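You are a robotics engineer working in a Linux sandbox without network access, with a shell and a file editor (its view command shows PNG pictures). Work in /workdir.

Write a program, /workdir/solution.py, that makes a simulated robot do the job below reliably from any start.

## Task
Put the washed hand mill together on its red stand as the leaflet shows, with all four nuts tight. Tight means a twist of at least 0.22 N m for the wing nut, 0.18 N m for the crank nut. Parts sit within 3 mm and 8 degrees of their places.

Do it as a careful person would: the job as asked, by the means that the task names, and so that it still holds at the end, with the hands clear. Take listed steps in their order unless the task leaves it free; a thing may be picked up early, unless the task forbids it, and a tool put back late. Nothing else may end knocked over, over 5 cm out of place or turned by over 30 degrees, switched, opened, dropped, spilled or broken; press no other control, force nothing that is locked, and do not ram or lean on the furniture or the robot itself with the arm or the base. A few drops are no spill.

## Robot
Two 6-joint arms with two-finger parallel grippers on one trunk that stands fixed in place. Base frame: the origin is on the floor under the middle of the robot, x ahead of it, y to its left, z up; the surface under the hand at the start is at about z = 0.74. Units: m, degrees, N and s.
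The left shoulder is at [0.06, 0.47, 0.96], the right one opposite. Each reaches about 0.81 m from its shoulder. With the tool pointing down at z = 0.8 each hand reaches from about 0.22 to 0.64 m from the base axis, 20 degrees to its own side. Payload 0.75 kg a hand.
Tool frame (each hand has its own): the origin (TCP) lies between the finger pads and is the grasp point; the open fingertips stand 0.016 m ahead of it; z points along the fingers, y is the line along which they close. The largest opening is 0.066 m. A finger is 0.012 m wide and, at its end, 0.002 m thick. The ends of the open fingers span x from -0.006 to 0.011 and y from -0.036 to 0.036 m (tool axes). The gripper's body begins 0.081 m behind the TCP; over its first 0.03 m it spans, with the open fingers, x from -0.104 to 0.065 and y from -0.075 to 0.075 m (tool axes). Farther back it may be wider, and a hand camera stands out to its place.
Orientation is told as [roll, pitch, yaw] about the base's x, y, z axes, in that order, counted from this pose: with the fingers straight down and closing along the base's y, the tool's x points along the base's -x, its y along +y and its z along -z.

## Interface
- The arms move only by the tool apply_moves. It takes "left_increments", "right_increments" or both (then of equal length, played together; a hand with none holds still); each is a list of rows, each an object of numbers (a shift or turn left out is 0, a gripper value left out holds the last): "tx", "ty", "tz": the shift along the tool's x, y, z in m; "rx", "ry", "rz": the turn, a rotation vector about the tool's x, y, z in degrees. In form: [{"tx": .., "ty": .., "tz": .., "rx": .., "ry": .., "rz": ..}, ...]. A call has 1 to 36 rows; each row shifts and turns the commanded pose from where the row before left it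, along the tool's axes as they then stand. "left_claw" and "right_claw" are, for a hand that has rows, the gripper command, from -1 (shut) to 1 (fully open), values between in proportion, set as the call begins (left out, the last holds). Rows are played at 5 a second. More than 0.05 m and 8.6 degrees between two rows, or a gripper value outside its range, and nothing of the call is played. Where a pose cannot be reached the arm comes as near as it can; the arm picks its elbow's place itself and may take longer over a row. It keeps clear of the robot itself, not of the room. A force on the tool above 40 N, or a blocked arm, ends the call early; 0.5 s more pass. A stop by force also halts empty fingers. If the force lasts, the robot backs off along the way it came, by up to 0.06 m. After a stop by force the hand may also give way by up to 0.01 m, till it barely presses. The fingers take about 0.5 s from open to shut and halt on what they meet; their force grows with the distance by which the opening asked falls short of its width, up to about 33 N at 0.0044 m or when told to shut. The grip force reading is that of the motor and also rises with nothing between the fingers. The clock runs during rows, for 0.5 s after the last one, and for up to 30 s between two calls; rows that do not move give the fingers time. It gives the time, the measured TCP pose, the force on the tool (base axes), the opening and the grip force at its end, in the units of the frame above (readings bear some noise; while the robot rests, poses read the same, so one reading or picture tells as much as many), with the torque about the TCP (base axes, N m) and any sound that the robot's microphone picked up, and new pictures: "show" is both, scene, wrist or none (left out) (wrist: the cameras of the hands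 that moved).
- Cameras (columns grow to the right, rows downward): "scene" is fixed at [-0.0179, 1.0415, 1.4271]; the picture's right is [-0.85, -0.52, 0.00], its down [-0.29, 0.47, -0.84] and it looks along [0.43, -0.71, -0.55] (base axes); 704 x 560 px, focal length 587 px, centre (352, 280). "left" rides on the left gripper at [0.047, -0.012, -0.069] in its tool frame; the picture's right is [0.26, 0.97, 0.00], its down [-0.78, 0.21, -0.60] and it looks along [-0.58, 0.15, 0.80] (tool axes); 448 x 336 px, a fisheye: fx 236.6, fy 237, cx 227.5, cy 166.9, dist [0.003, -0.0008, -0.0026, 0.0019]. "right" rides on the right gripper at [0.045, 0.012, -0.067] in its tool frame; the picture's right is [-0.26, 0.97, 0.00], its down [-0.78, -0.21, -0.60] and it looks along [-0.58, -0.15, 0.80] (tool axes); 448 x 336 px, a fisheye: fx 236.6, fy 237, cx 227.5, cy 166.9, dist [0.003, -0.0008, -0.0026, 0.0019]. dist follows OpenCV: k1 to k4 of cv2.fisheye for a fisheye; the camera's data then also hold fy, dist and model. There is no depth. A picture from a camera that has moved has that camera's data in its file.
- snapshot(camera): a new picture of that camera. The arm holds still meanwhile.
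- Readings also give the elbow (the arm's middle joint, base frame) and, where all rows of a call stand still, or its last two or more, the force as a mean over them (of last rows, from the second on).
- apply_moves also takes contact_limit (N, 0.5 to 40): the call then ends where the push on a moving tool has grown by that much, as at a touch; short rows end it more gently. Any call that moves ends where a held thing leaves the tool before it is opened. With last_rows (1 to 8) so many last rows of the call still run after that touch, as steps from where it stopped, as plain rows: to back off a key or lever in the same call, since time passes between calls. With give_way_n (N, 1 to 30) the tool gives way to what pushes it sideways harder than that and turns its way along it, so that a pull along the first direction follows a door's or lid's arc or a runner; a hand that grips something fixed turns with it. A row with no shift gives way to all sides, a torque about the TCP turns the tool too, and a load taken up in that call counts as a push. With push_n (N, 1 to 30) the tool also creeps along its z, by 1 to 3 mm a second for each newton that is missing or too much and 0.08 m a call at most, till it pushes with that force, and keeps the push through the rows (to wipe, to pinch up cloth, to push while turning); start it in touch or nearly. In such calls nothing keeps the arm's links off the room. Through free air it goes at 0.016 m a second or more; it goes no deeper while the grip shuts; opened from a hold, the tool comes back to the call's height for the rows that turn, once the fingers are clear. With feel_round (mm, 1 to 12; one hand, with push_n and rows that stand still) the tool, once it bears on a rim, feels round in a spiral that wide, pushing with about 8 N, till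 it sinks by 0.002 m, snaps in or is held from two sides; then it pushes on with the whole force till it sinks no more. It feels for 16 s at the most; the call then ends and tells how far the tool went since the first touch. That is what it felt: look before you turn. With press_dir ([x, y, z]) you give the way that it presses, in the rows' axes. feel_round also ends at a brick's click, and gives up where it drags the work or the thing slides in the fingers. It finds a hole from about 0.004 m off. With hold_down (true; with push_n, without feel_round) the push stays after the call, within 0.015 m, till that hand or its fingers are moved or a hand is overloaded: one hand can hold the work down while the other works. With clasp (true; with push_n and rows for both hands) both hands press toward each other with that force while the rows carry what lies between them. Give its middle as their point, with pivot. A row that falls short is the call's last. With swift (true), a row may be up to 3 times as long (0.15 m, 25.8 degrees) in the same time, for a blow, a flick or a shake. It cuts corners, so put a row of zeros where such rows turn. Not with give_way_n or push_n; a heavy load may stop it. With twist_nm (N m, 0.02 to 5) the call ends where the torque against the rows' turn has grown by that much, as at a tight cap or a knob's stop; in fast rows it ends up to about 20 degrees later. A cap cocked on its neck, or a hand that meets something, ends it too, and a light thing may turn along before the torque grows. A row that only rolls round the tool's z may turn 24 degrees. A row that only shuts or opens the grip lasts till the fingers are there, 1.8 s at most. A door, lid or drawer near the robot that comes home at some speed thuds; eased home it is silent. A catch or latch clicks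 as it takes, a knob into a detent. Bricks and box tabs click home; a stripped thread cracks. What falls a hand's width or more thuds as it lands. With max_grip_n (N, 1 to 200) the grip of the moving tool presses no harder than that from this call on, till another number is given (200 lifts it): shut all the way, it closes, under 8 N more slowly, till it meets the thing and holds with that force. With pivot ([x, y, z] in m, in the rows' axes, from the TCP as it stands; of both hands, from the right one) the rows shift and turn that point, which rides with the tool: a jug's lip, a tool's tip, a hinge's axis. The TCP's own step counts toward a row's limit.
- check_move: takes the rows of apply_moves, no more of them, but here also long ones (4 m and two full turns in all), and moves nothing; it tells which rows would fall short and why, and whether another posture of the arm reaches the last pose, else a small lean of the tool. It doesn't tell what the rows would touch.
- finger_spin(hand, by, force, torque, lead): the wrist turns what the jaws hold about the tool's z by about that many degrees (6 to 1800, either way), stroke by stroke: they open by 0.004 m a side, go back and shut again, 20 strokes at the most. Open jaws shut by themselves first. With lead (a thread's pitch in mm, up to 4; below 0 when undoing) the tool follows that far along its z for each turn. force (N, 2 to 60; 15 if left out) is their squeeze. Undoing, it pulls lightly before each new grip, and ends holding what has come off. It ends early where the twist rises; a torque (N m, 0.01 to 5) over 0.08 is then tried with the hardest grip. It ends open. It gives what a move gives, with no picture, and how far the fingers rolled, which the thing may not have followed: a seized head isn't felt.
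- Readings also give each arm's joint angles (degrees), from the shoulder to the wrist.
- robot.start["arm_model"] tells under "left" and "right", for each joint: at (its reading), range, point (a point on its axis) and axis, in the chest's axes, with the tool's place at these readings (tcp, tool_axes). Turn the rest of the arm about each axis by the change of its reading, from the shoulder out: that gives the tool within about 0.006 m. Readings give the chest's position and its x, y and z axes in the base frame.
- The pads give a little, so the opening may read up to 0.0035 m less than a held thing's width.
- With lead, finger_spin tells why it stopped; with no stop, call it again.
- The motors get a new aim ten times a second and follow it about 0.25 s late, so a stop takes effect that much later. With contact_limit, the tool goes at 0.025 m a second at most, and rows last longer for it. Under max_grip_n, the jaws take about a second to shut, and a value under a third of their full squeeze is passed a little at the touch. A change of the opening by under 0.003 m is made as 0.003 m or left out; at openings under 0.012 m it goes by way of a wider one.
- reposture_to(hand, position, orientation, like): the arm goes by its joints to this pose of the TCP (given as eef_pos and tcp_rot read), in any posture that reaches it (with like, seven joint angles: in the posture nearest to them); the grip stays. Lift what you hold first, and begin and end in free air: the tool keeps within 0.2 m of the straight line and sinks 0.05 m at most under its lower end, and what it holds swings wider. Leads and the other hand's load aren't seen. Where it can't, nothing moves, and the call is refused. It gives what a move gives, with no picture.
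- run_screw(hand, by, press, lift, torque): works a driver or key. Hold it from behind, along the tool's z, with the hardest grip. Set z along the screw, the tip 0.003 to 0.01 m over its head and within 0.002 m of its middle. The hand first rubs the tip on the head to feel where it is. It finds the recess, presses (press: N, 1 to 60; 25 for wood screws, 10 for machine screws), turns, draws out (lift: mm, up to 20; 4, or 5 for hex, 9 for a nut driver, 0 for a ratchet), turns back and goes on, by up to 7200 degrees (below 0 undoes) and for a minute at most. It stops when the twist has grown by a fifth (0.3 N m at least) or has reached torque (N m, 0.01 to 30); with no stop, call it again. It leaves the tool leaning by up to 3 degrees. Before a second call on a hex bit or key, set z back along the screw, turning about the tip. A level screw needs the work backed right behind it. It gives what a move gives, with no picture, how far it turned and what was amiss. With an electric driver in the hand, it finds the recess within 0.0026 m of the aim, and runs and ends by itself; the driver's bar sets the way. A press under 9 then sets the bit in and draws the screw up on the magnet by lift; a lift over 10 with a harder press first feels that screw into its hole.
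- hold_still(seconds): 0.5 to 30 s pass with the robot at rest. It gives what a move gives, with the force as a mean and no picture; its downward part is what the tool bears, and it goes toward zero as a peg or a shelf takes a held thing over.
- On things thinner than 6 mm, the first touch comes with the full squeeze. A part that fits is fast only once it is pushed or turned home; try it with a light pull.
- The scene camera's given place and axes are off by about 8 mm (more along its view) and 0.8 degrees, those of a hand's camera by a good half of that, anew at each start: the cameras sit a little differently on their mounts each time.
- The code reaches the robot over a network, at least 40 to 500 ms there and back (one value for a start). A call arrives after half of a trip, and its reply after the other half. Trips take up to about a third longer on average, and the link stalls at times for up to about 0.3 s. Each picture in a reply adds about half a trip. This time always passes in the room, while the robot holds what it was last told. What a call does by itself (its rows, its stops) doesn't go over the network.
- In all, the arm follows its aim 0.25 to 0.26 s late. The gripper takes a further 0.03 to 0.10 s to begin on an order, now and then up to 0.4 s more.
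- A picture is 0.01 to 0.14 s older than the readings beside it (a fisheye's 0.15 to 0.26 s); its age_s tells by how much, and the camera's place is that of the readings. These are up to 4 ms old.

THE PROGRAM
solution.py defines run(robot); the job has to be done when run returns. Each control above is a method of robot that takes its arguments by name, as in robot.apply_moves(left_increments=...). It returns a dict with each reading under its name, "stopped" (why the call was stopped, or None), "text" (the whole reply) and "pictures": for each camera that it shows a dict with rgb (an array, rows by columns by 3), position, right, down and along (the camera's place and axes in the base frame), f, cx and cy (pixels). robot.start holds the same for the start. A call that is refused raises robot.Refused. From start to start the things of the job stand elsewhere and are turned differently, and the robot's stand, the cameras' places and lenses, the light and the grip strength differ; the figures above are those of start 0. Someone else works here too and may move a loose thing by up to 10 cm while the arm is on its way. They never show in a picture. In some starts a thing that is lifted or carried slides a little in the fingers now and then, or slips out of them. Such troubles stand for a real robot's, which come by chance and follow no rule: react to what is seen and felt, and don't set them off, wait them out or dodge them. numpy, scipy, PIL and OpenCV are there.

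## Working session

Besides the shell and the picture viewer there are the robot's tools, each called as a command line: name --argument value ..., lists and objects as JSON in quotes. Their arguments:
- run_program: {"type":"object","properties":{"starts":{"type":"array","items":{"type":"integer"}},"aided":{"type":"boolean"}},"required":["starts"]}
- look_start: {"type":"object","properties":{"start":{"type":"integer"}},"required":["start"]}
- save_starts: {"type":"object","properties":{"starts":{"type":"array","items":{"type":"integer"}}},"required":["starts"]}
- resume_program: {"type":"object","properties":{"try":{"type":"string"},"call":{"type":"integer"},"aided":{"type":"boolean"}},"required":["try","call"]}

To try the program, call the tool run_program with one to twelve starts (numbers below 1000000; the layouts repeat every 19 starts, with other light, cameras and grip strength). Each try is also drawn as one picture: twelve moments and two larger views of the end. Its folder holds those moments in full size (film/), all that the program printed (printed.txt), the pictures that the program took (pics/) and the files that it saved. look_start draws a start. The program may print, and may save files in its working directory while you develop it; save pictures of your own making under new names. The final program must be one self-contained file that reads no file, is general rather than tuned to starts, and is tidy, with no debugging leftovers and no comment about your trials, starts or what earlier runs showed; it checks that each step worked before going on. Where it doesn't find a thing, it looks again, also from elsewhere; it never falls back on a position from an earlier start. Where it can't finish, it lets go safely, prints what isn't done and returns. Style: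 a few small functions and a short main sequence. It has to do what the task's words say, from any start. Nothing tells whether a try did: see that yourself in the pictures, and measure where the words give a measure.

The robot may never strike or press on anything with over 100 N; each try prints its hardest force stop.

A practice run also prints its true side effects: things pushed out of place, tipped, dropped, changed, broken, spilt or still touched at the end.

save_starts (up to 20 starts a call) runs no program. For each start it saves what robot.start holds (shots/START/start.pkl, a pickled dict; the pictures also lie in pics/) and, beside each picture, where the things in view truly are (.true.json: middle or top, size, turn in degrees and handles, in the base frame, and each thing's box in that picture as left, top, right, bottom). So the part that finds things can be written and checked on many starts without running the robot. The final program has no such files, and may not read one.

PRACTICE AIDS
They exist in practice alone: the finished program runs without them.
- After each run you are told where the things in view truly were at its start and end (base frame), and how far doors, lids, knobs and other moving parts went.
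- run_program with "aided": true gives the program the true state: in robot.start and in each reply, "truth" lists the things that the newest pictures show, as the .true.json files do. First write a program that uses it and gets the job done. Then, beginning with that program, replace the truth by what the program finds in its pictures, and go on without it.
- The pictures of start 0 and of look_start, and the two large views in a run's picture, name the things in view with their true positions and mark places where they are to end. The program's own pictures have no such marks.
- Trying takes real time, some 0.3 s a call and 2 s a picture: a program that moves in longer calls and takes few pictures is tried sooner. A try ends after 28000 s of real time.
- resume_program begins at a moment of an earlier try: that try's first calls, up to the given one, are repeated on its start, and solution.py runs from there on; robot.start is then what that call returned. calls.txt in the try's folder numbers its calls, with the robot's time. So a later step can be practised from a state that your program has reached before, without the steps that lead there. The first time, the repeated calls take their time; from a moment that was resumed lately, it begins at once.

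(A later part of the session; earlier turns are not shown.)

```bash
cd /workdir && cat src/i_bench.py
```

```text
# ---------------------------------------------------------------- looking, taking and putting down

SEARCH_ORDER = ('hopper', 'eared plate', 'round plate', 'guard', 'crank', 'sweeper', 'crank nut', 'block', 'bush',
                'spacer', 'auger', 'wing nut', 'buffer')
COUNTS = {'spacer': 3, 'buffer': 3, 'wing nut': 3}
SLIPS = [spread(x, 0, z, 0, tilt, 0) for x, z in ((0, 0), (0, 3), (0, 6), (0, -3), (3, 0), (-3, 0)) for tilt in (0, 9, -9)]
IN_FINGERS = spread(0.5, 0.3, 0.3, 1, 2, 1)


def posture(arm, bearing, reach, height, out=0, side=0, roll=0):
    """Joint angles for a hand held over the table; degrees count toward the arm's own side."""
    return unchain(turn(bearing * DEG * arm.outward) @ shift(reach, 0, height - arm.shoulder[2, 3])
                   @ turn(side * DEG * arm.outward, 0) @ turn(np.pi - out * DEG, 1) @ turn(roll * DEG * arm.outward))


def parking(arm):
    return posture(arm, 30, 0.3, 1.05)


def riding_points(arm, *gaps):
    """Points on the hand, at these openings or its present one, and on what it holds."""
    points = hand_points(*gaps or [arm.gap])
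    if arm.load:
        skin = arm.load.shape.skin
        points = np.vstack([points, carry(inv(arm.hold), skin[::len(skin) // 700])])
    return points


class Bench:
    """The two arms and all that is known about the table. `mill` lists the stand and what is already on it,
    `keep_off` holds the heights of obstacles that have no model, and `ground` marks what is surely table."""

    def __init__(self, robot):
        self.arms = [Arm(robot, 'right'), Arm(robot, 'left')]
        self.things, self.mill, self.ground = [], [], None
        self.keep_off = np.zeros(CELLS, np.float32)

    def others(self, *things):
        return [other for other in self.things if other not in things]

    def near(self, thing):
        return [other for other in self.others(thing)
                if norm(other.centre - thing.centre) < other.shape.radius + thing.shape.radius + 0.1]

    def terrain(self, *without):
        return Terrain(self.others(*without), self.keep_off)

    def above(self, arm, pose, least, points, room=4 * MM):
        """The lowest pose, at least so far straight over this one, that leaves room for the riding points."""
        poses = np.array([shift(z=rise) @ pose for rise in np.arange(0, 0.24, 3 * MM)])
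        poses = poses[:max(np.cumprod(arm.reachable(arm.joints(poses))).sum(), 1)]
        clear = self.terrain(arm.load).arm_room(arm, np.nan_to_num(arm.joints(poses)), points) > room
        clear[:int(least / (3 * MM))], clear[-1] = False, True
        return poses[clear.argmax()]

    def withdraw(self, arm, least):
        """Lifts a hand straight up until it is free to move on."""
        points = riding_points(arm) if arm.load else riding_points(arm, arm.gap, OPENING)
        pose = self.above(arm, arm.tool(), least, points, 7 * MM)
        for _ in range(3):
            if arm.tool()[2, 3] < pose[2, 3] - 3.5 * MM:
                arm.glide(pose, 6 * MM if arm.load else 10 * MM)

    def move(self, arm, q, gap=None, **options):
        """Takes an arm, and what it holds, over everything to a posture. An empty hand sets its opening."""
        if not arm.reachable(q):
            raise Blocked(f'the {arm.side} arm cannot reach that far')
        path = route(arm, q, self.terrain(arm.load), riding_points(arm, gap or arm.gap))
        arm.follow(path, 25 * MM if arm.load else 40 * MM, claw=gap and claw(gap), **{'rest': 2, **options})

    def travel(self, arm, pose, gap=None, **options):
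        """The same to a pose of the tool, once the other arm is out of the way."""
        for other in self.arms:
            if other is not arm and abs(other.q - parking(other)).max() > 6 * DEG:
                self.move(other, parking(other))
        self.move(arm, arm.joints(pose), gap, **options)

    def view_from(self, arm, pose):
        self.travel(arm, pose, OPENING, rest=3, show='wrist')
        return View(arm)

    def peek(self, point, radius, count):
        """Takes pictures of a place from several sides."""
        arm = min(self.arms, key=lambda arm: norm(arm.shoulder[:3, 3] - point))
        poses = np.array([shift(*point) @ turn(side) @ turn(np.pi - tilt, 1) @ turn(roll - side) @ shift(-8 * MM, 0, -away)
                          for away in 50 * MM + np.array([1.2, 2, 3, 4.5]) * np.clip(radius, 20 * MM, 60 * MM)
                          for side in arm.bearing(point) + np.arange(-90, 181, 45) * DEG
                          for tilt in np.array([4, 18, 32, 46, 58]) * DEG for roll in np.arange(0, 360, 45) * DEG])
        costs = strain(arm.joints(poses)) + slant(poses) ** 2 + 8 * norm(poses[:, :3, 3] - point, axis=1)
        poses, costs = poses[np.isfinite(costs)], costs[np.isfinite(costs)]
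        if not len(poses):
            return []
        costs[self.terrain().arm_room(arm, arm.joints(poses), hand_points(0, OPENING / 2, OPENING)[::2]) < 15 * MM] = np.inf
        sights, views = unit((poses @ arm.mount)[:, :3, 3] - point), []
        for _ in range(count + 3):
            if len(views) == count or not np.isfinite(costs).any():
                break
            k = np.argmin(costs + 0.15 * abs(arm.joints(poses) - arm.q).max(1))
            with suppress(Blocked):
                views.append(self.view_from(arm, poses[k]))
            costs = costs + 4 * np.clip(1 - norm(sights - sights[k], axis=1) / 0.7, 0, 1)
        return views

    def survey(self):
        """Takes pictures of the whole table."""
        views = []
        for arm, bearings in zip(self.arms, ((8, -10, -27, -44, -61), (35, 12, -11, -34, -57))):
            for stop in ([(a, 0.33, 0.97, -12, 0, 0) for a in bearings] + [(a, 0.53, 0.98, 12, 0, 155) for a in bearings[::-1]]
                         + [(a - 12, 0.42, 0.98, 8, 15, 80) for a in bearings[:3]]
                         + [(bearings[3], 0.5, 0.98, 20, 10, 60), (bearings[4] + 8, 0.5, 0.98, 20, -10, -60)]
                         + [(a + 8, 0.38, 1.02, 0, -18, -90) for a in bearings[3:0:-1]]):
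                with suppress(Blocked):
                    views.append(self.view_from(arm, arm.tool(posture(arm, *stop))))
        return views

    def area(self):
        return (X > 0.22) & (X < 0.8) & (clearance(self.keep_off == 0) > 16 * MM)

    def explore(self):
        """Calibrates the arms, then finds the stand, the leaflet and the parts."""
        for _ in range(3):
            views = self.survey()
            calibrate(self.arms, views)
            search = Search(views, self.area())
            self.mill = [stand for _, stand in search.find('stand', 1, [])]
            if self.mill:
                break
        else:
            raise Missing('the stand is nowhere to be seen')
        self.things, parts = list(self.mill), []
        for name in SEARCH_ORDER:
            if name == 'crank':
                self.keep_off = leaflet_heights(views, self.things)
                search.area = self.area()
            found = search.find(name, COUNTS.get(name, 1), self.things)
            if name == 'bush' and not (found and found[0][0] > SURE):
                found = search.find(name, 1, self.things, fallen=True)
            shaft = [(merit, Thing('shaft', thing.pose @ shift(z=4 * MM))) for merit, thing in found if name == 'block']
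            parts = best_apart(parts + found + shaft)
            self.things = self.mill + [thing for _, thing in parts]
        self.ground = hull(height_map(self.things))

    def search(self, name, known, spot=None):
        """Finds a thing that is not among the known ones: round a spot if one is given, then all over the table."""
        if spot is not None:
            area = self.area() & (np.hypot(X - spot[0], Y - spot[1]) < 0.15)
            for merit, thing in Search(self.peek(np.r_[spot[:2], TABLE], 0.08, 4), area).find(name, 1, known, fallen=True):
                if merit > SURE - 0.1:
                    return thing
        for _ in range(2):
            for _, thing in Search(self.survey(), self.area()).find(name, 1, known, fallen=True):
                return thing
        raise Missing(f'the {name} is nowhere to be seen')

    def loose(self, name):
        """A part of this name that is not yet on the mill."""
        if not any(thing.name == name for thing in self.others(*self.mill)):
            self.things.append(self.search(name, self.things))
        return next(thing for thing in self.others(*self.mill) if thing.name == name)

    def measure(self, thing):
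        """Fixes the pose of a loose thing from close by, and tells whether it is there."""
        views, others, pose = self.peek(thing.centre, thing.shape.radius, 2), self.near(thing), thing.pose
        if thing.name in ('round plate', 'auger', 'shaft') and lean(thing.pose) < 10 * DEG:
            adjust(thing, views, spread(2, 2, 1, 0.1, 0.1, 5), others)
            best_turn(thing, views, others, range(0, 60, 12))
        if weigh(thing, views, others, height_map(others)) > LIKELY:
            return True
        thing.pose = pose
        return False

    def locate(self, thing):
        """Measures a loose thing, wherever it has got to."""
        if not self.measure(thing):
            thing.pose = self.search(thing.name, self.others(thing), thing.centre).pose
            if not self.measure(thing):
                raise Trouble(f'the {thing.name} cannot be made out')

    def see_load(self, arm, leeway=IN_FINGERS):
        """Looks how the load lies in the fingers; where it fits worse than at first, also as if it had slipped."""
        view, thing, trials = arm.look(), arm.load, []
        tool = arm.tool(view.q)
        pinch, others = tool @ arm.grip.pinch, self.near(thing)
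        leeway = leeway * (0.3 if arm.grip is GRIPS['wing nut'][0] else 1)
        for slip in SLIPS:
            thing.pose = pinch @ motion(slip) @ inv(arm.grip.pinch) @ inv(arm.hold)
            move, support = fit([thing], [view], pinch, leeway, others)
            arm.match = arm.match or support
            trials.append((0.07 * slip.any() - support, move @ thing.pose))
            if -trials[0][0] > min(0.9 * arm.match, 0.52):
                break
        thing.pose = min(trials, key=cheapest)[1]
        arm.hold = inv(thing.pose) @ tool
        return view

    def see_mill(self, views, point, others, leeway=0.5):
        """Corrects the place of the whole mill, as it appears from where these pictures were taken."""
        move, _ = fit(self.mill, views, shift(*point), spread(leeway, leeway, leeway / 5, 0.003, 0.003, 0.05), others, 4)
        for thing in self.mill:
            thing.pose = move @ thing.pose
        return move

    def take(self, thing, plan):
        """Pinches a thing as planned, and lifts it."""
        arm, grip, pose = plan.arm, plan.grip, thing.pose @ plan.hold
        tips, skin = carry(pose, TIP * UP), thing.skin
        rise = skin[norm((skin - tips)[:, :2], axis=1) < 35 * MM, 2].max() - tips[2]
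        self.travel(arm, self.above(arm, pose, rise + 12 * MM, hand_points(plan.gap)), plan.gap)
        move, support = fit([thing], [arm.look()], shift(*thing.centre), spread(1, 1, 0.1, 0.1, 0.1, 1), self.near(thing))
        if support < 0.3:
            raise Trouble(f'the {thing.name} is not where it was')
        thing.pose = move @ thing.pose
        pose = thing.pose @ plan.hold
        arm.settle(shift(z=rise + 5 * MM) @ pose, 1.5 * MM, 3 * MM)
        arm.glide(shift(z=1.5 * MM) @ pose)
        arm.settle(pose, 1.4 * MM, 1.1 * MM)
        if not arm.shut(grip):
            raise Trouble(f'the fingers have missed the {thing.name}')
        centring = carry(inv(arm.tool()) @ pose, grip.pinch[:3, 3])[1] * arm.tool()[:3, 1] * (1, 1, 0)
        arm.load, arm.grip, arm.source, arm.match, arm.doubt = thing, grip, thing.pose, None, 2.0
        arm.hold = inv(shift(*-centring) @ thing.pose) @ arm.tool()
        self.see_load(arm, spread(1, 0.5, 0.3, 1, 0.5, 3))
        self.withdraw(arm, 30 * MM)
        self.see_load(arm)

    def let_go(self, arm, rest, rise):
        """Opens the hand, counts on the load to come to rest at a pose, and leaves it."""
        arm.open(arm.grip.release)
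        arm.load.pose, arm.load, arm.doubt = rest, None, 2.0
        self.withdraw(arm, rise)

    def set_down(self, arm, goal, rest):
        """Carries the load to a goal, and lets it go there."""
        self.travel(arm, self.above(arm, goal @ arm.hold, 25 * MM, riding_points(arm)))
        self.see_load(arm, IN_FINGERS * (1, 1, 1, 1, 2, 1))
        arm.glide(shift(z=4 * MM) @ goal @ arm.hold)
        arm.glide(shift(z=-1.5 * MM) @ goal @ arm.hold, free=False)
        self.let_go(arm, rest, 30 * MM)

    def recover(self):
        """Frees the hands after a trouble. What they still hold goes back to where it came from."""
        for arm in self.arms:
            if arm.load and not arm.shut(arm.grip):
                arm.load.pose, arm.load = arm.tool() @ inv(arm.hold), None
            if abs(arm.q - parking(arm)).max() > 6 * DEG:
                if not arm.load:
                    arm.open(arm.gap + 12 * MM)
                with suppress(Trouble):
                    self.withdraw(arm, 20 * MM)
            if arm.load:
                self.set_down(arm, arm.source, arm.source)

    @contextmanager
    def attempt(self):
        """Goes on after a trouble, with the hands free."""
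        try:
            yield
        except Trouble as trouble:
            print(f'Starting over, as {trouble}.')
            self.recover()

    def park(self):
        for arm in self.arms:
            self.move(arm, parking(arm))
```

```bash
cd /workdir && cat src/j_mill.py
```

```text
# ---------------------------------------------------------------- the steps of the leaflet

ANY_TURN, SIXTHS = range(0, 360, 15), range(0, 360, 60)
CRANK_HEADING = -90 * DEG


class Step:
    """A part's place. Heights are those of its underside over the stand's, in millimetres: at its seat, at the
    narrow gates on its way down, clear of everything, and how far it may be left to slide down by itself.
    A nut also has the torque that it needs."""

    def __init__(self, name, seat, gates, clear, host='stand', turns=ANY_TURN, post=None, slide=0, torque=0):
        self.name, self.host, self.turns, self.post, self.slide, self.torque = name, host, turns, post, slide, torque
        self.seat, self.gates, self.clear = seat * MM, np.array(gates) * MM, clear * MM

    def axis(self, mill, height):
        """The upright frame on the part's way down at this height."""
        stand, host = mill[0].pose, named(mill, self.host).pose
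        point = carry(host, (stand[2, 3] + height - host[2, 3]) * UP)
        if self.post is not None:
            point = carry(stand @ turn(self.post * DEG), (POST * MM, 0, height))
        return shift(*point) @ turn(heading(host if self.host == 'shaft' else stand))

    def offset(self, mill, thing):
        """How far a thing is beside the axis, and over the seat."""
        miss = thing.pose[:3, 3] - self.axis(mill, self.seat)[:3, 3]
        return norm(miss[:2]), miss[2]

    def goals(self, mill):
        """The poses in which the part may be let go, and their costs."""
        seat, slides = self.axis(mill, self.seat), range(0, self.slide + 1, 4 if self.slide > 6 else 2)
        return (np.array([shift(z=slide * MM) @ seat @ turn(angle * DEG) for angle in self.turns for slide in slides]),
                np.array([slide / 15 for _ in self.turns for slide in slides]))


POSTS = (0, 120, 240)
STEPS = [
    Step('bush', 32, [50], 50, slide=6),
    Step('shaft', 34, [60], 60, 'bush', range(30, 390, 60)),
    Step('sweeper', 52, [186, 162], 186, 'shaft', SIXTHS, slide=48),
    Step('round plate', 75, [197, 173], 197, 'shaft', SIXTHS, slide=32),
    Step('auger', 93, [197, 173], 197, 'shaft', SIXTHS, slide=8),
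    Step('guard', 44, [], 197, turns=[0], slide=20),
    *(Step('spacer', 60, [114], 114, post=post, slide=8) for post in POSTS),
    Step('eared plate', 86, [114], 197, turns=POSTS, slide=16),
    *(Step('buffer', 93, [114], 114, post=post, slide=4) for post in POSTS),
    *(Step('wing nut', 102, [114], 114, post=post, torque=0.22) for post in POSTS),
    Step('hopper', 93, [105], 197, 'eared plate', slide=4),
    Step('crank', 173, [197, 185], 197, 'shaft', SIXTHS),
    Step('crank nut', 186.5, [197], 197, 'shaft', torque=0.18),
]


def named(things, name):
    return next(thing for thing in things if thing.name == name)


# ---------------------------------------------------------------- bringing parts within easy reach

EASY = 3.5


def ways_to_take(bench, thing, grips):
    return pickups(bench.arms, thing, grips, bench.others(thing), bench.keep_off)


def direct_plan(bench, step, thing):
    ways = ways_to_take(bench, thing, GRIPS[thing.name][:1])
    return best_plan(ways, *step.goals(bench.mill), step.clear - step.seat + 10 * MM, bench.terrain(thing))


def stances(thing):
    """Poses over the origin in which to let go of a thing, each with the pose in which it then comes to rest:
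    as it lies now, or a quarter turn nearer to upright, which may fall a little short."""
    for rest in resting_poses(thing.shape)[thing.name == 'shaft':]:
        righting = lean(thing.pose) - lean(rest)
        if -20 * DEG < righting < 120 * DEG:
            for tilt in np.array([0, 12, 24] if righting > 45 * DEG else [0]) * DEG:
                pose = shift(*rest[:3, 3]) @ turn(tilt, 0) @ shift(*-rest[:3, 3]) @ rest
                yield shift(z=TABLE - carry(pose, thing.shape.skin)[:, 2].min()) @ pose, rest, tilt


def stopovers(bench, step, thing, ways, count=30):
    """Goals on free parts of the table from which a part is easy to take further: poses, rests and costs."""
    room = clearance(np.maximum(height_map(bench.things), bench.keep_off) == 0) - thing.shape.radius
    free = np.argwhere(((room > 8 * MM) & (clearance(bench.ground) > 25 * MM))[::10, ::10]) * 10
    points = np.c_[CORNER + free * CELL, np.full(len(free), TABLE + 20 * MM)]
    seat = carry(bench.mill[0].pose, [(step.seat + 30 * MM) * UP])
    there = np.min([ease(way.arm, points) + way.cost.min() for way in ways], 0)
    onward = np.min([ease(arm, points) + np.minimum(ease(arm, seat), 9) for arm in bench.arms], 0)
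    costs = onward + 2 * np.clip(1 - room[tuple(free.T)] / (60 * MM), 0, 1) ** 2
    some = np.argsort(there + costs)[:count]
    places = np.concatenate([shift(*points[k, :2]) @ turn(np.arange(0, 360, 30) * DEG) for k in some])
    halfway = places @ shift(z=TABLE + 10 * MM) @ turn(45 * DEG, 0) @ turn(np.pi, 1)
    righting = np.min([reach_costs(arm, halfway @ turn(roll * DEG), LIFT) for arm in bench.arms for roll in (90, -90)], 0)
    return map(np.concatenate, zip(*[
        (places @ pose, places @ rest,
         np.repeat(costs[some], 12) + (tilt / (17 * DEG)) ** 2 + (4 + righting if lean(rest) > 30 * DEG else 0))
        for pose, rest, tilt in stances(thing)]))


def ferry_plan(bench, step, thing, look_ahead=True):
    """The best move to a stopover, with the cost of the way on from there counted in, and the rest there."""
    ways, terrain = ways_to_take(bench, thing, GRIPS[thing.name]), bench.terrain(thing)
    best, pose = (Plan(), None), thing.pose
    if not ways:
        return best
    goals, rests, costs = stopovers(bench, step, thing, ways)
    for _ in range(4):
        plan = best_plan(ways, goals, costs, LIFT, terrain)
        if plan.cost >= best[0].cost:
            break
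        thing.pose = rest = rests[norm(goals - plan.goal, axis=(1, 2)).argmin()]
        onward = min(direct_plan(bench, step, thing).cost, 20) if look_ahead and lean(rest) < 30 * DEG else 0
        thing.pose = pose
        if plan.cost + onward < best[0].cost:
            best = plan._replace(cost=plan.cost + onward), rest
        if onward < 2:
            break
        alike = np.exp(-norm(goals[:, :3, 3] - plan.goal[:3, 3], axis=1) / 0.05) * (1 + goals[:, :3, 0] @ plan.goal[:3, 0])
        costs = costs + 2 * alike
    return best


def ferry(bench, thing, plan, rest):
    bench.take(thing, plan)
    bench.set_down(plan.arm, plan.goal, rest)


def make_ready(bench, step, thing):
    """Moves a part about on the table, if need be, until it can be taken to its place; returns that plan."""
    for _ in range(5):
        bench.locate(thing)
        plan = direct_plan(bench, step, thing)
        detour, rest = ferry_plan(bench, step, thing) if plan.cost > EASY else (Plan(), None)
        if plan.cost < detour.cost + 1:
            return plan
        if not np.isfinite(detour.cost):
            break
        ferry(bench, thing, detour, rest)
    raise Trouble(f'the {thing.name} cannot be taken as it lies')


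def hemmed_in_later(bench, steps):
    """The parts, with their steps, that are much easier to take now than once the mill has grown."""
    mill, fixed = list(bench.mill), [thing for thing in bench.things if thing.name == 'block']
    for step, after in zip(steps, steps[1:] + [None]):
        if not after or after.name != step.name:
            for thing in [thing for thing in bench.others(*bench.mill) if thing.name == step.name != 'shaft']:
                later = least_cost(pickups(bench.arms, thing, GRIPS[step.name], mill + fixed, bench.keep_off))
                if later > EASY and least_cost(ways_to_take(bench, thing, GRIPS[step.name])) < later - 1:
                    yield step, thing
        mill.append(Thing(step.name, step.goals(mill)[0][0]))


def fetch_ahead(bench, steps):
    """Brings out the parts that the growing mill would hem in."""
    for step, thing in hemmed_in_later(bench, steps):
        for _ in range(3):
            with bench.attempt():
                bench.locate(thing)
                plan, rest = ferry_plan(bench, step, thing, look_ahead=False)
                if np.isfinite(plan.cost):
                    ferry(bench, thing, plan, rest)
                break


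# ---------------------------------------------------------------- putting parts on

PECKS = [(0, 0)] * 3 + [(r * np.cos(2.4 * k), r * np.sin(2.4 * k)) for k, r in enumerate(np.linspace(0.5, 2.2, 15) * MM)]


def look_down(bench, arm, step, height):
    """Corrects the poses of the load and of the mill under it from one picture."""
    view, host = bench.see_load(arm), named(bench.mill, step.host)
    bench.see_mill([view], step.axis(bench.mill, height)[:3, 3], [arm.load])
    if step.host != 'stand':
        move, _ = fit([host], [view], host.pose, spread(0.5, 0.5, 0.01, 0.01, 0.01, 1), bench.others(host), 4)
        host.pose = move @ host.pose


def enter(bench, arm, step, gate, angle):
    """Dips the load at a gate, each time after a fresh look and later a little to one side, until it sinks in."""
    def lower(depth, offset=(0, 0)):
        arm.glide(shift(*offset) @ step.axis(bench.mill, gate - depth) @ turn(angle) @ arm.hold, 2.5 * MM, free=depth < 0)
        return step.axis(bench.mill, gate)[2, 3] - (arm.tool() @ inv(arm.hold))[2, 3]

    enough = 2.2 * MM if step.torque else 3.5 * MM
    for offset in PECKS:
        lower(-5 * MM)
        look_down(bench, arm, step, gate)
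        lower(-2.5 * MM, offset)
        depth = lower(4.5 * MM, offset)
        if depth > enough or depth > 1.2 * MM and lower(7 * MM) > enough:
            return
    raise Trouble(f'the {step.name} does not go into its place')


def turning_range(bench, arm, step, angle):
    """The angles about its stud through which the hand can turn a held nut, in the order that tightens it."""
    angles = angle + np.arange(360, -361, -5) * DEG
    high, low = [arm.joints(step.axis(bench.mill, step.clear + rise) @ turn(angles) @ arm.hold) for rise in (15 * MM, -7 * MM)]
    good = (strain(high) < 3) & (abs(np.diff(high[:, 5], append=9)) < 1)
    good &= bench.terrain(arm.load).arm_room(arm, np.nan_to_num(low), BODY) > 4 * MM
    good[len(angles) // 2] = True
    bad = np.flatnonzero(np.r_[True, ~good[1:]])
    return angles[bad[bad < len(angles) // 2].max() + 1:bad[bad > len(angles) // 2].min()]


def put_on(bench, step, thing):
    """Takes a part to its place and lets it go there; a nut gets its first turn."""
    plan = make_ready(bench, step, thing)
    arm, mill = plan.arm, bench.mill
    angle, release = heading(plan.goal) - heading(step.axis(mill, 0)), plan.goal[2, 3] - mill[0].pose[2, 3]
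    bench.take(thing, plan)
    angles = turning_range(bench, arm, step, angle) if step.torque else np.array([angle])
    bench.travel(arm, bench.above(arm, step.axis(mill, step.clear) @ turn(angles[0]) @ arm.hold, 12 * MM, riding_points(arm)))
    for gate in step.gates:
        enter(bench, arm, step, gate, angles[0])
    if step.torque:
        arm.follow(arm.joints(step.axis(mill, step.clear - 7 * MM) @ turn(angles) @ arm.hold), free=False)
        bench.let_go(arm, step.axis(mill, step.clear - 4.5 * MM) @ turn(angles[-1]), 25 * MM)
    else:
        arm.glide(step.axis(mill, release) @ turn(angle) @ arm.hold, free=False)
        bench.let_go(arm, step.axis(mill, step.seat) @ turn(angle), max(step.clear - release, 20 * MM) + 10 * MM)


def height_over_seat(bench, step, thing):
    """Looks how far a part is from being down in its place; infinite where it is not on its way there."""
    if step.offset(bench.mill, thing)[0] > 5 * MM:
        return np.inf
    seat = step.axis(bench.mill, step.seat)
    thing.pose = seat = seat @ turn(heading(thing.pose) - heading(seat))
    views, others, trials = bench.peek(thing.centre, thing.shape.radius, 2), bench.near(thing), []
    seat, tilt = bench.see_mill(views, thing.centre, [thing], 1) @ seat, 2 if thing.name == 'crank' else 0.3
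    for angle, rise in itertools.product(range(0, 180 if thing.name == 'wing nut' else 1, 20),
                                         np.arange(0, step.clear - step.seat + 4 * MM, 4 * MM)):
        thing.pose = shift(z=rise) @ seat @ turn(angle * DEG)
        support = adjust(thing, views, spread(1, 1, 1, tilt, tilt, 1), others, 4)
        trials.append((0.05 * (rise > 0) - support, thing.pose, support))
        if trials[0][0] < -0.55:
            break
    _, thing.pose, support = min(trials, key=cheapest)
    return step.offset(bench.mill, thing)[1] if support > 0.33 else np.inf


# ---------------------------------------------------------------- nuts

PITCH, SPIN_GAP, FORK_GAP, STROKE = 1.3 * MM, 48 * MM, 21 * MM, 162 * DEG
WRENCH_GRIPS = {'wing nut': Grip(13, 16.8, 6.5), 'crank nut': Grip(12.5, 31.4)}


def wrench_pose(nut, slope):
    """The tool's pose on a nut, with the fingers along an axis of the given slope."""
    grip = WRENCH_GRIPS[nut.name]
    return (shift(*(nut.pose @ grip.point)[:3, 3]) @ slope @ turn(heading(nut.pose)) @ turn(np.pi, 1)
            @ shift(z=-grip.pinch[2, 3]))


def wrench_posture(bench, step, nut):
    """The arm, and the least slope, with which the hand can roll all round a nut on its stud."""
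    terrain = Terrain([thing for thing in bench.others(nut) if thing.name != 'buffer'], bench.keep_off)
    slopes = [(turn(side) @ turn(tilt, 1) @ turn(-side), tilt) for tilt in np.arange(0, 27) * DEG
              for side in np.arange(0, 360 if tilt else 1, 8) * DEG]
    best, seated = (np.inf,), Thing(nut.name, step.axis(bench.mill, step.seat))
    for arm, (slope, tilt) in itertools.product(bench.arms, slopes):
        tool = wrench_pose(seated, slope)
        cost = strain(arm.joints(shift(z=14 * MM) @ tool) * (1 - ROLL)) + tilt / (6 * DEG)
        if cost < best[0]:
            sweep = arm.joints(tool) * (1 - ROLL) + np.arange(-165, 166, 10)[:, None] * DEG * ROLL
            room = terrain.arm_room(arm, sweep, np.vstack([BODY, both(FINGER_ROOT, SPIN_GAP)])).min()
            best = min(best, (cost + 4 * max(1 - room / (4 * MM), 0) + 100 * (room < 1 * MM), arm, slope), key=cheapest)
    if best[0] > 100:
        raise Trouble(f'there is no room to turn the {nut.name}')
    return best[1:]


def wrench_joints(arm, nut, slope, start):
    """The posture on a nut with the last joint at `start`, or for a wing nut at the next angle that suits its wings."""
    q = arm.joints(wrench_pose(nut, slope))
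    q[5] = start + ((q[5] - start) % np.pi if nut.name == 'wing nut' else 0)
    return q


def approach_nut(bench, arm, nut, slope, start):
    pose = arm.tool(wrench_joints(arm, nut, slope, start))
    bench.travel(arm, bench.above(arm, pose, 25 * MM, hand_points(SPIN_GAP)), SPIN_GAP)
    arm.glide(shift(z=3 * MM) @ pose)


def meet_nut(bench, arm, step, nut, slope, start):
    """Rolls the open hand back, looks how far the nut has come, and closes in on it."""
    q, winged = wrench_joints(arm, nut, slope, start), nut.name == 'wing nut'
    arm.open(SPIN_GAP)
    arm.roll(q[5] - arm.q[5], rest=3, show='wrist')
    views, others = [View(arm)], bench.near(nut)
    nut.pose = bench.see_mill(views, nut.centre, [nut]) @ nut.pose
    if winged:
        nut.pose = shift(*step.axis(bench.mill, step.seat)[:2, 3], nut.pose[2, 3]) @ turn(heading(nut.pose))
        best_turn(nut, views, others, range(0, 180, 15), spread(0.003, 0.003, 1, 0.01, 0.01, 8))
    else:
        adjust(nut, views, spread(0.7, 0.7, 1.5, 0.01, 0.01, 0.01), others)
    near = (1.8 if winged else 1.2) * MM
    arm.settle(arm.tool(wrench_joints(arm, nut, slope, max(q[5] - np.pi / 2 * winged, -STROKE))), near, near)
    if winged:
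        arm.open(FORK_GAP)
    elif not arm.shut(WRENCH_GRIPS[nut.name]):
        raise Trouble(f'the fingers have missed the {nut.name}')


def screwed(nut, angle):
    return nut.pose @ shift(z=-PITCH * angle / (2 * np.pi)) @ turn(-angle)


def feel_tight(arm, end, torque):
    """Rolls on in small steps, up to an angle of the last joint, and tells whether the nut resists enough."""
    twists, tight = [0.0] * 3, False
    try:
        while not tight and arm.q[5] < end - 3 * DEG and len(twists) < 30:
            arm.roll(min(end - arm.q[5], np.clip(torque + 0.25 - twists[-1], 0.15, 0.4) * 28 * DEG))
            twists.append(arm.twist())
            tight = twists[-1] > torque + 0.18 or min(twists[-3:]) > torque + 0.06
        arm.roll(arm.q[5] - arm.order[5])
    except Trouble:
        return not arm.reply['stopped']
    return tight


def tighten_wing_nut(bench, arm, step, nut, slope):
    """Turns the wings with the fingers as a loose fork, slowly near the seat, until they resist."""
    for _ in range(25):
        meet_nut(bench, arm, step, nut, slope, -STROKE)
        start, pace = arm.q[5], 7 if step.offset(bench.mill, nut)[1] < 2.5 * MM else 16
        with suppress(Trouble):
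            arm.roll(STROKE - start, pace=pace * DEG, twist_nm=0.15)
        tight = arm.reply['stopped'] and feel_tight(arm, STROKE, step.torque)
        nut.pose = screwed(nut, max(arm.q[5] - start - 35 * DEG, 0))
        if tight:
            return True
    return False


def tighten_crank_nut(bench, arm, step, nut, slope):
    """Runs the nut down in long strokes, and tightens it in careful ones. The shaft would turn along, so the hand
    brakes it by leaning it against its bush: gently in the long strokes, firmly in the careful ones, which are so
    short that the push stays on the flat of a finger."""
    inward, limit, firm = -unit((nut.centre - arm.shoulder[:3, 3]) * (1, 1, 0)), np.inf, 9
    for _ in range(30):
        careful = min(step.offset(bench.mill, nut)[1], limit) < 1.2 * MM
        meet_nut(bench, arm, step, nut, slope, -125 * DEG if careful else -STROKE)
        start, height = arm.q[5], min(step.offset(bench.mill, nut)[1], limit)
        if careful:
            firm = min(firm + 0.7, 15)
            with arm.pressing(firm * inward - 2 * UP):
                if feel_tight(arm, start + 70 * DEG, step.torque):
                    return True
        else:
            angle, limit = np.clip((height - 0.8 * MM) / PITCH * 2 * np.pi, 20 * DEG, STROKE - start), 0
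            with suppress(Trouble), arm.pressing(4.5 * inward - 3 * UP):
                arm.roll(angle, pace=14 * DEG, twist_nm=0.2)
                limit = height - 0.5 * PITCH * angle / (2 * np.pi)
        nut.pose = screwed(nut, arm.q[5] - start)
    return False


def tighten(bench, step, nut):
    """Screws a nut down, and tells whether it has become tight."""
    arm, slope = wrench_posture(bench, step, nut)
    approach_nut(bench, arm, nut, slope, -STROKE)
    tight = (tighten_wing_nut if nut.name == 'wing nut' else tighten_crank_nut)(bench, arm, step, nut, slope)
    arm.open(SPIN_GAP)
    bench.withdraw(arm, 30 * MM)
    return tight


def point_crank(bench, step):
    """Turns the shaft by its tight nut: first to settle it in the middle, then until the crank points as shown."""
    crank, nut, angle = named(bench.mill, 'crank'), named(bench.mill, 'crank nut'), 300 * DEG
    bench.mill.remove(nut)
    arm, slope = wrench_posture(bench, step, nut)
    for _ in range(4):
        approach_nut(bench, arm, nut, slope, -angle / 2)
        meet_nut(bench, arm, step, nut, slope, -angle / 2)
        centring = shift(*(bench.mill[0].pose - nut.pose)[:2, 3])
        arm.glide(centring @ arm.tool(), free=False)
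        arm.roll(angle, pace=14 * DEG, twist_nm=0.2)
        nut.pose = centring @ nut.pose
        arm.open(SPIN_GAP)
        bench.withdraw(arm, 30 * MM)
        crank.pose = step.axis(bench.mill, crank.pose[2, 3] - bench.mill[0].pose[2, 3])
        best_turn(crank, bench.peek(nut.centre, 0.06, 2), bench.near(crank), range(0, 360, 4))
        angle = wrap(heading(crank.pose) - heading(bench.mill[0].pose) - CRANK_HEADING)
        if abs(angle) < 4 * DEG:
            return
    raise Trouble('the crank does not point as the leaflet shows')


# ---------------------------------------------------------------- the job

def install(bench, step):
    """Gets one part into its place, starting over where something goes wrong."""
    thing, tight = bench.loose(step.name), not step.torque
    if step.name == 'crank nut':
        knob_ring = abs(np.hypot(X - bench.mill[0].pose[0, 3], Y - bench.mill[0].pose[1, 3]) - 89.5 * MM) < 14 * MM
        bench.keep_off[knob_ring] = 234 * MM
    for _ in range(9):
        with bench.attempt():
            height = height_over_seat(bench, step, thing)
            if tight and height < 2.8 * MM:
                return bench.mill.append(thing)
            if step.torque and height < step.clear - step.seat:
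                tight = tighten(bench, step, thing)
            else:
                put_on(bench, step, thing)
    raise Trouble(f'the {step.name} could not be put in its place')


def run(robot):
    bench, steps = Bench(robot), list(STEPS)
    try:
        bench.park()
        bench.explore()
        while steps:
            if steps[0].name in ('bush', 'sweeper'):
                fetch_ahead(bench, steps)
            install(bench, steps[0])
            steps.pop(0)
        point_crank(bench, STEPS[-1])
        print('The mill is put together and its four nuts are tight.')
    except (Trouble, Missing, robot.Refused) as trouble:
        print(f'Stopped, as {trouble}. Not in place:', ', '.join(step.name for step in steps) or 'nothing')
    with suppress(Trouble, robot.Refused):
        bench.recover()
    with suppress(Trouble, robot.Refused):
        bench.park()
```

```bash
cd /workdir && cat dev/brief.sh; cat dev/harness.py dev/trace.py; cat dev/replay.py; cat dev/tr.py
```

```text
#!/bin/bash
# short log of runs
for d in "$@"; do echo; echo -n "##### $d"
grep -v "^\[[0-9]*\]    \|^ \|^$\|\] recover\|\] cal \|found 21\|end rss" $d/say.txt | sed 's/; the commanded pose.*//; s/Trouble the //; s/arm was stopped (stopped in row \([0-9]*\) ([a-z]* hand): the/r\1/; s/torque grew by the amount asked/TW/' | cut -c1-110 | awk '/\] peck/{printf "p";next} /\] nut /{printf " n%s",$3;next} /\] twist /{printf " t%s",$3;next} /\] == /{printf " |%s%s",$1,substr($0,index($0,"==")+11,3);next}
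/\] ready/{printf " %s%s ",$(NF-4),$(NF-2);next} /\] ferry/{printf " f(%s %s%s%s)",substr($3,1,3),$(NF-5),$(NF-4),$(NF-3);next} /\] seated/{next} /\] range/{printf "r%s ",$3;next} /\] wrench/{printf " w%s%s",substr($3,1,1),$5;next} /PRINT Starting/{next} / TW$/{printf " TW";next} {printf "\n    %s ",$0}'; done; echo
exec(open('/workdir/dev/rec.py').read()); load_src(globals())
np.set_printoptions(precision=2,suppress=True,linewidth=200,formatter={'float':lambda x:'%.1f'%x})
import re,traceback,inspect,shutil,resource
START=int(re.search(r'start(\d+)',os.getcwd()).group(1)) if 'start' in os.getcwd() else 0
ROBOT=None; SHOTS=[]; BENCH=None
def six(v): return np.r_[v[:3]/MM,v[3:]/DEG]
LOG=open('say.txt','w'); shutil.copytree('/workdir/src','src',dirs_exist_ok=True)
def say(*a): print(f'[{ROBOT.n if ROBOT else 0}]',*['%.3g'%x if isinstance(x,float) else x for x in a],flush=True,file=LOG)
exec(open('/workdir/dev/trace.py').read())
def checkpoint(b,tag):
    st=dict(tag=tag,things=[(t.name,t.pose) for t in b.things],mill=[b.things.index(t) for t in b.mill],keep_off=b.keep_off,ground=b.ground,
      arms=[dict(error=a.error,doubt=a.doubt,order=a.order,mount=a.mount,wood=a.wood) for a in b.arms])
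    pickle.dump(st,open(f'ck_{ROBOT.n}.pkl','wb'))
def restore(robot,ck):
    st=pickle.load(open(ck,'rb')); robot.n=int(re.search(r'ck_(\d+)',ck).group(1)); s0=pickle.load(open('/workdir/shots/0/start.pkl','rb'))
    robot.start={**robot.start,'pictures':s0['pictures']}; b=Bench(robot); b.things=[Thing(*t) for t in st['things']]; b.mill=[b.things[i] for i in st['mill']]; b.keep_off=st['keep_off']; b.ground=st['ground']
    for a,d in zip(b.arms,st['arms']): a.__dict__.update(d)
    return b
def flush_shots():
    if SHOTS: cv2.imwrite(f'shots_{SHOTS[0][0]:04d}.jpg',sheet([s for _,s in SHOTS],6)[...,::-1]); SHOTS.clear()
def shot(im,text):
    SHOTS.append((ROBOT.n if ROBOT else 0,label(im,f'{ROBOT.n if ROBOT else 0} {text}')))
    if len(SHOTS)>=24: flush_shots()
def true_of(arm,thing):
    T=[t for t in arm.reply.get('truth') or [] if NAMES.get(t['name'],t['name'])==thing.name or thing.name in t['name'] and thing.name not in NAMES.values()]
    if not T: return ''
    S=thing.skin; c=(S.min(0)+S.max(0))/2; t=min(T,key=lambda t:norm(c-t['centre']))
    return 'true-est %s tilt %s z %.0f'%((t['centre']-c)/MM,t.get('tilt'),(t['centre'][2]-TABLE)/MM)
_fit=fit; VERBOSE=[True]
def fit(things,views,frame,leeway,others=(),reach=6):
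    move,s=_fit(things,views,frame,leeway,others,reach); f=sys._getframe(1); who=[]
    while f and len(who)<6: who.append(f.f_code.co_name); f=f.f_back
    if VERBOSE[0] and not {'best_turn','find','see_load','height_over_seat'}&set(who[:(6 if 'find' in who else 2 if who[0]=='adjust' else 1)]) and not(who[1]=='weigh' and reach==6):
        tag=who[2] if who[1]=='weigh' else who[1] if who[0]=='adjust' else who[0]
        say('   fit',tag,things[-1].name,len(views),'sup %.2f'%s,six(between(frame,move@frame)))
        T=[Thing(t.name,move@t.pose) for t in things]
        if tag!='see_mill':
            for v in views[:2]: shot(draw(v,T,240,others,rad=min(max(T[0].shape.radius*1.3,0.022),0.09),dot=11),f'{tag} {s:.2f}')
    if who[0] in('see_load','best_turn') or who[:2]==['adjust','height_over_seat']: LAST.append(s)
    return move,s
LAST=[]
def _pre(b,arm,*a): LAST.clear(); arm.before=arm.hold
def _post(v,b,arm,*a):
    P=inv(arm.grip.pinch); say('   load',arm.load.name,'sup %.2f%s'%(max(LAST),'*' if len(LAST)>1 else ''),six(between(inv(P),inv(arm.hold)@arm.before@inv(P))),'gap %.1f'%(arm.gap/MM),true_of(arm,arm.load))
    shot(draw(v,[arm.load],240,b.near(arm.load),rad=min(max(arm.load.shape.radius*1.3,0.028),0.09),dot=11),f'load {max(LAST):.2f}')
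wrap_fn(Bench,'see_load',_pre,_post)
_peek=Bench.peek
def peek(b,*a): b.seen=_peek(b,*a); return b.seen
Bench.peek=peek
def _seated(r,b,s,t):
    if not LAST: return
    say('seated' if r<2.8*MM else 'HEIGHT','%.1f'%(r/MM),t.name,np.array(s.offset(b.mill,t))/MM,'sup %.2f'%max(LAST),true_of(b.seen[-1].arm,t) if b.seen else 'no views')
    for v in b.seen: shot(draw(v,[t],240,b.near(t),rad=min(max(t.shape.radius*1.3,0.028),0.09),dot=11),f'height {r/MM:.1f}')
wrap_fn(None,'height_over_seat',lambda *a:LAST.clear(),_seated)
wrap_fn(None,'best_turn',lambda *a:LAST.clear(),lambda r,t,v,o,*a:sys._getframe(2).f_code.co_name in('meet_nut','point_crank') and v and (say('   turn',t.name,'sup %.2f'%max(LAST),'yaw %.0f'%(heading(t.pose)/DEG)),shot(draw(v[0],[t],240,o,dot=11),'turn %.2f'%max(LAST))))
_glide=Arm.glide
def glide(self,pose,*a,**k):
    h=self.tool(); _glide(self,pose,*a,**k); T=self.tool(); tip=lambda P:carry(P,TIP*UP)
    if VERBOSE[0]: say('   glide',sys._getframe(1).f_code.co_name,(tip(pose)-tip(h))/MM,'miss',(tip(T)-tip(pose))/MM,'%.1fdeg'%(norm(between(T,pose)[3:])/DEG),'F',np.array(self.reply[self.side+'_force']))
Arm.glide=glide
wrap_fn(None,'look_down',lambda *a:say('peck'))
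wrap_fn(None,'install',lambda b,s:checkpoint(b,s.name))
wrap_fn(None,'point_crank',lambda b,s:(checkpoint(b,'point'),say('== point')),lambda r,b,s:say('crank heading %.1f'%(wrap(heading(named(b.mill,'crank').pose)-heading(b.mill[0].pose))/DEG)))
wrap_fn(None,'tighten',lambda b,s,n:checkpoint(b,'tighten'))
wrap_fn(None,'calibrate',None,lambda r,*a:say('cal %.2f'%r))
wrap_fn(Bench,'explore',None,lambda r,b:(say('found',len(b.things),'of 21'),[say('   thing',t.name,where(t)) for t in b.things]))
wrap_fn(Bench,'search',lambda b,n,k,spot=None:say('search',n,spot),lambda t,*a:say('found',t.name,where(t)))
wrap_fn(Bench,'recover',lambda b:say('recover',[a.load and a.load.name for a in b.arms]))
wrap_fn(Arm,'shut',None,lambda r,a,g:say('   shut %.1f of %.1f'%(a.gap/MM,g.width/MM),r))
wrap_fn(Arm,'twist',None,lambda r,a:say('twist %.2f'%r,'j5 %.0f'%(a.q[5]/DEG),np.array(a.reply[a.side+'_force'])))
wrap_fn(None,'meet_nut',None,lambda r,b,a,s,n,*x:say('nut %.1f'%((n.pose[2,3]-b.mill[0].pose[2,3])/MM),'j5 %.0f'%(a.q[5]/DEG),'gap %.1f'%(a.gap/MM)))
wrap_fn(Arm,'roll',None,lambda v,a,angle,*x,**k:[say('   truth',t['name'],np.array(t['centre'])/MM,t.get('yaw'),t.get('tilt')) for t in a.reply.get('truth') or [] if ('crank' in t['name'] or 'nut' in t['name']) and t['centre'][2]>0.83] if 'show' in k else say('   roll %.0f'%(angle/DEG),'j5 %.0f'%(a.q[5]/DEG),'gap %.1f'%(a.gap/MM),'F',np.array(a.reply[a.side+'_force']),'M %.2f'%a.reply[a.side+'_moment'][2]))
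_print=print
def print(*a,**k):
    _print(*a,**k)
    if 'file' not in k: say('PRINT',*a)
def guarded(f,dog=6500,calls=1500):
    def run(robot):
        global ROBOT; watchdog(dog); ROBOT=Rec(robot); ROBOT.most=calls; t0=time.time()
        try: f(ROBOT)
        except Exception: say(traceback.format_exc()); print('FAILED',traceback.format_exc().splitlines()[-1])
        finally: flush_shots(); say('end rss',resource.getrusage(resource.RUSAGE_SELF).ru_maxrss//1024,'wall %.0f cpu %.0f'%(time.time()-t0,time.process_time()))
    return run
# tracing by monkeypatch; needs say()
import functools
def wrap_fn(owner,name,before=None,after=None):
    g=globals(); f=g[name] if owner is None else getattr(owner,name)
    @functools.wraps(f)
    def w(*a,**k):
        if before: before(*a,**k)
        try: r=f(*a,**k)
        except (Trouble,Missing) as e:
            if not getattr(e,'told',0): e.told=1; say('!!',name,type(e).__name__,e)
            raise
        if after: after(r,*a,**k)
        return r
    if owner is None: g[name]=w
    else: setattr(owner,name,w)
def where(t): return '(%.0f,%.0f,%.0f l%.0f)'%(*((t.centre-TABLE*UP)/MM),lean(t.pose)/DEG)
def plan_text(p,t):
    if not np.isfinite(p.cost): return 'inf'
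    return '%s%.1f g%d t%.0f/%.0f'%(p.arm.side[0].upper(),p.cost,GRIPS[t.name].index(p.grip),slant(t.pose@p.hold)/DEG,slant(p.goal@p.hold)/DEG)
wrap_fn(None,'install',lambda b,s:say('== install',s.name,s.post if s.post is not None else ''))
wrap_fn(None,'ferry',lambda b,t,p,r:say('ferry',t.name,where(t),plan_text(p,t),'->',where(Thing(t.name,r))))
wrap_fn(None,'make_ready',None,lambda p,b,s,t:say('ready',t.name,where(t),plan_text(p,t),'slide %.0f'%((p.goal[2,3]-s.axis(b.mill,s.seat)[2,3])/MM)))
wrap_fn(None,'wrench_posture',None,lambda r,*a:say('wrench',r[0].side,'tilt %.0f'%(lean(r[1])/DEG)))
for n in('put_on','enter','tighten','meet_nut','point_crank','height_over_seat','route'): wrap_fn(None,n)
for n in('take','set_down','locate','search','withdraw'): wrap_fn(Bench,n)
for n in('glide','call'): wrap_fn(Arm,n)
wrap_fn(None,'turning_range',None,lambda r,*a:say('range %.0f'%((r[0]-r[-1])/DEG)))
# replay(run,call): reruns a logged try with its own sources up to a call; returns globals, bench, frames' locals, log
import sys,glob,os,re,pickle,numpy as np
sys.path.insert(0,'/workdir/dev')
REC=open('/workdir/dev/rec.py').read()
class Stop(BaseException): pass
def replay(run,call,own=True):
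    d=f'/workdir/runs/{run}'; g={}; exec(REC,g)
    for f in sorted(glob.glob((d if own else '/workdir')+'/src/*.py')): exec(compile(open(f).read(),f,'exec'),g)
    L=g['readlog'](d+'/log.pkl'); cks=sorted(int(re.findall(r'ck_(\d+)',f)[0]) for f in glob.glob(d+'/ck_*.pkl'))
    first=int(re.match(r'\[(\d+)',open(d+'/say.txt').readline()).group(1)); base=0 if 'cal' in open(d+'/say.txt').readline() else first
    ck=max(c for c in cks if c<=call and pickle.load(open(f'{d}/ck_{c}.pkl','rb'))['tag']!='tighten')
    st=pickle.load(open(f'{d}/ck_{ck}.pkl','rb'))
    class R:
        Refused=ZeroDivisionError; n=ck
        start={**L[ck-base][2],'pictures':pickle.load(open('/workdir/shots/0/start.pkl','rb'))['pictures']}
        def apply_moves(s,**k):
            if s.n>=call: s.pending=k; raise Stop
            s.n+=1; e=L[s.n-base]
            if [len(v) for kk,v in k.items() if 'incr' in kk]!=[len(v) for kk,v in e[1].items() if 'incr' in kk]: print('DIVERGED at',s.n)
            return e[2]
    r=R(); b=g['Bench'](r); b.things=[g['Thing'](*t) for t in st['things']]; b.mill=[b.things[i] for i in st['mill']]; b.keep_off=st['keep_off']; b.ground=st['ground']
    for a,x in zip(b.arms,st['arms']): a.__dict__.update(x)
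    frames={}; g['print']=lambda *a,**k:None
    try:
        if call>ck:
            steps=g['STEPS'][len(b.mill)-1:]
            if st['tag']=='point': g['point_crank'](b,g['STEPS'][-1])
            for k,s in enumerate(steps):
                if k and s.name=='sweeper': g['fetch_ahead'](b,steps[k:])
                g['install'](b,s)
    except Stop:
        tb=sys.exc_info()[2]
        while tb: frames[tb.tb_frame.f_code.co_name]=tb.tb_frame.f_locals; tb=tb.tb_next
    del g['print']
    return g,b,frames,[None]*base+L
np.set_printoptions(precision=1,suppress=True,linewidth=200)
# tr.py RUN name from to : truth of a thing over calls
import sys,pickle,numpy as np
sys.path.insert(0,'/workdir/dev'); exec(open('/workdir/dev/rec.py').read().split('from util')[0])
L=readlog(f'/workdir/runs/{sys.argv[1]}/log.pkl'); last=None
for k in range(int(sys.argv[3]),min(int(sys.argv[4])+1,len(L))):
    T=[(t['centre'],t['yaw'],t['tilt']) for t in L[k][2].get('truth') or [] if sys.argv[2] in t['name']]
    if T and T!=last: print(k,*T); last=T
```

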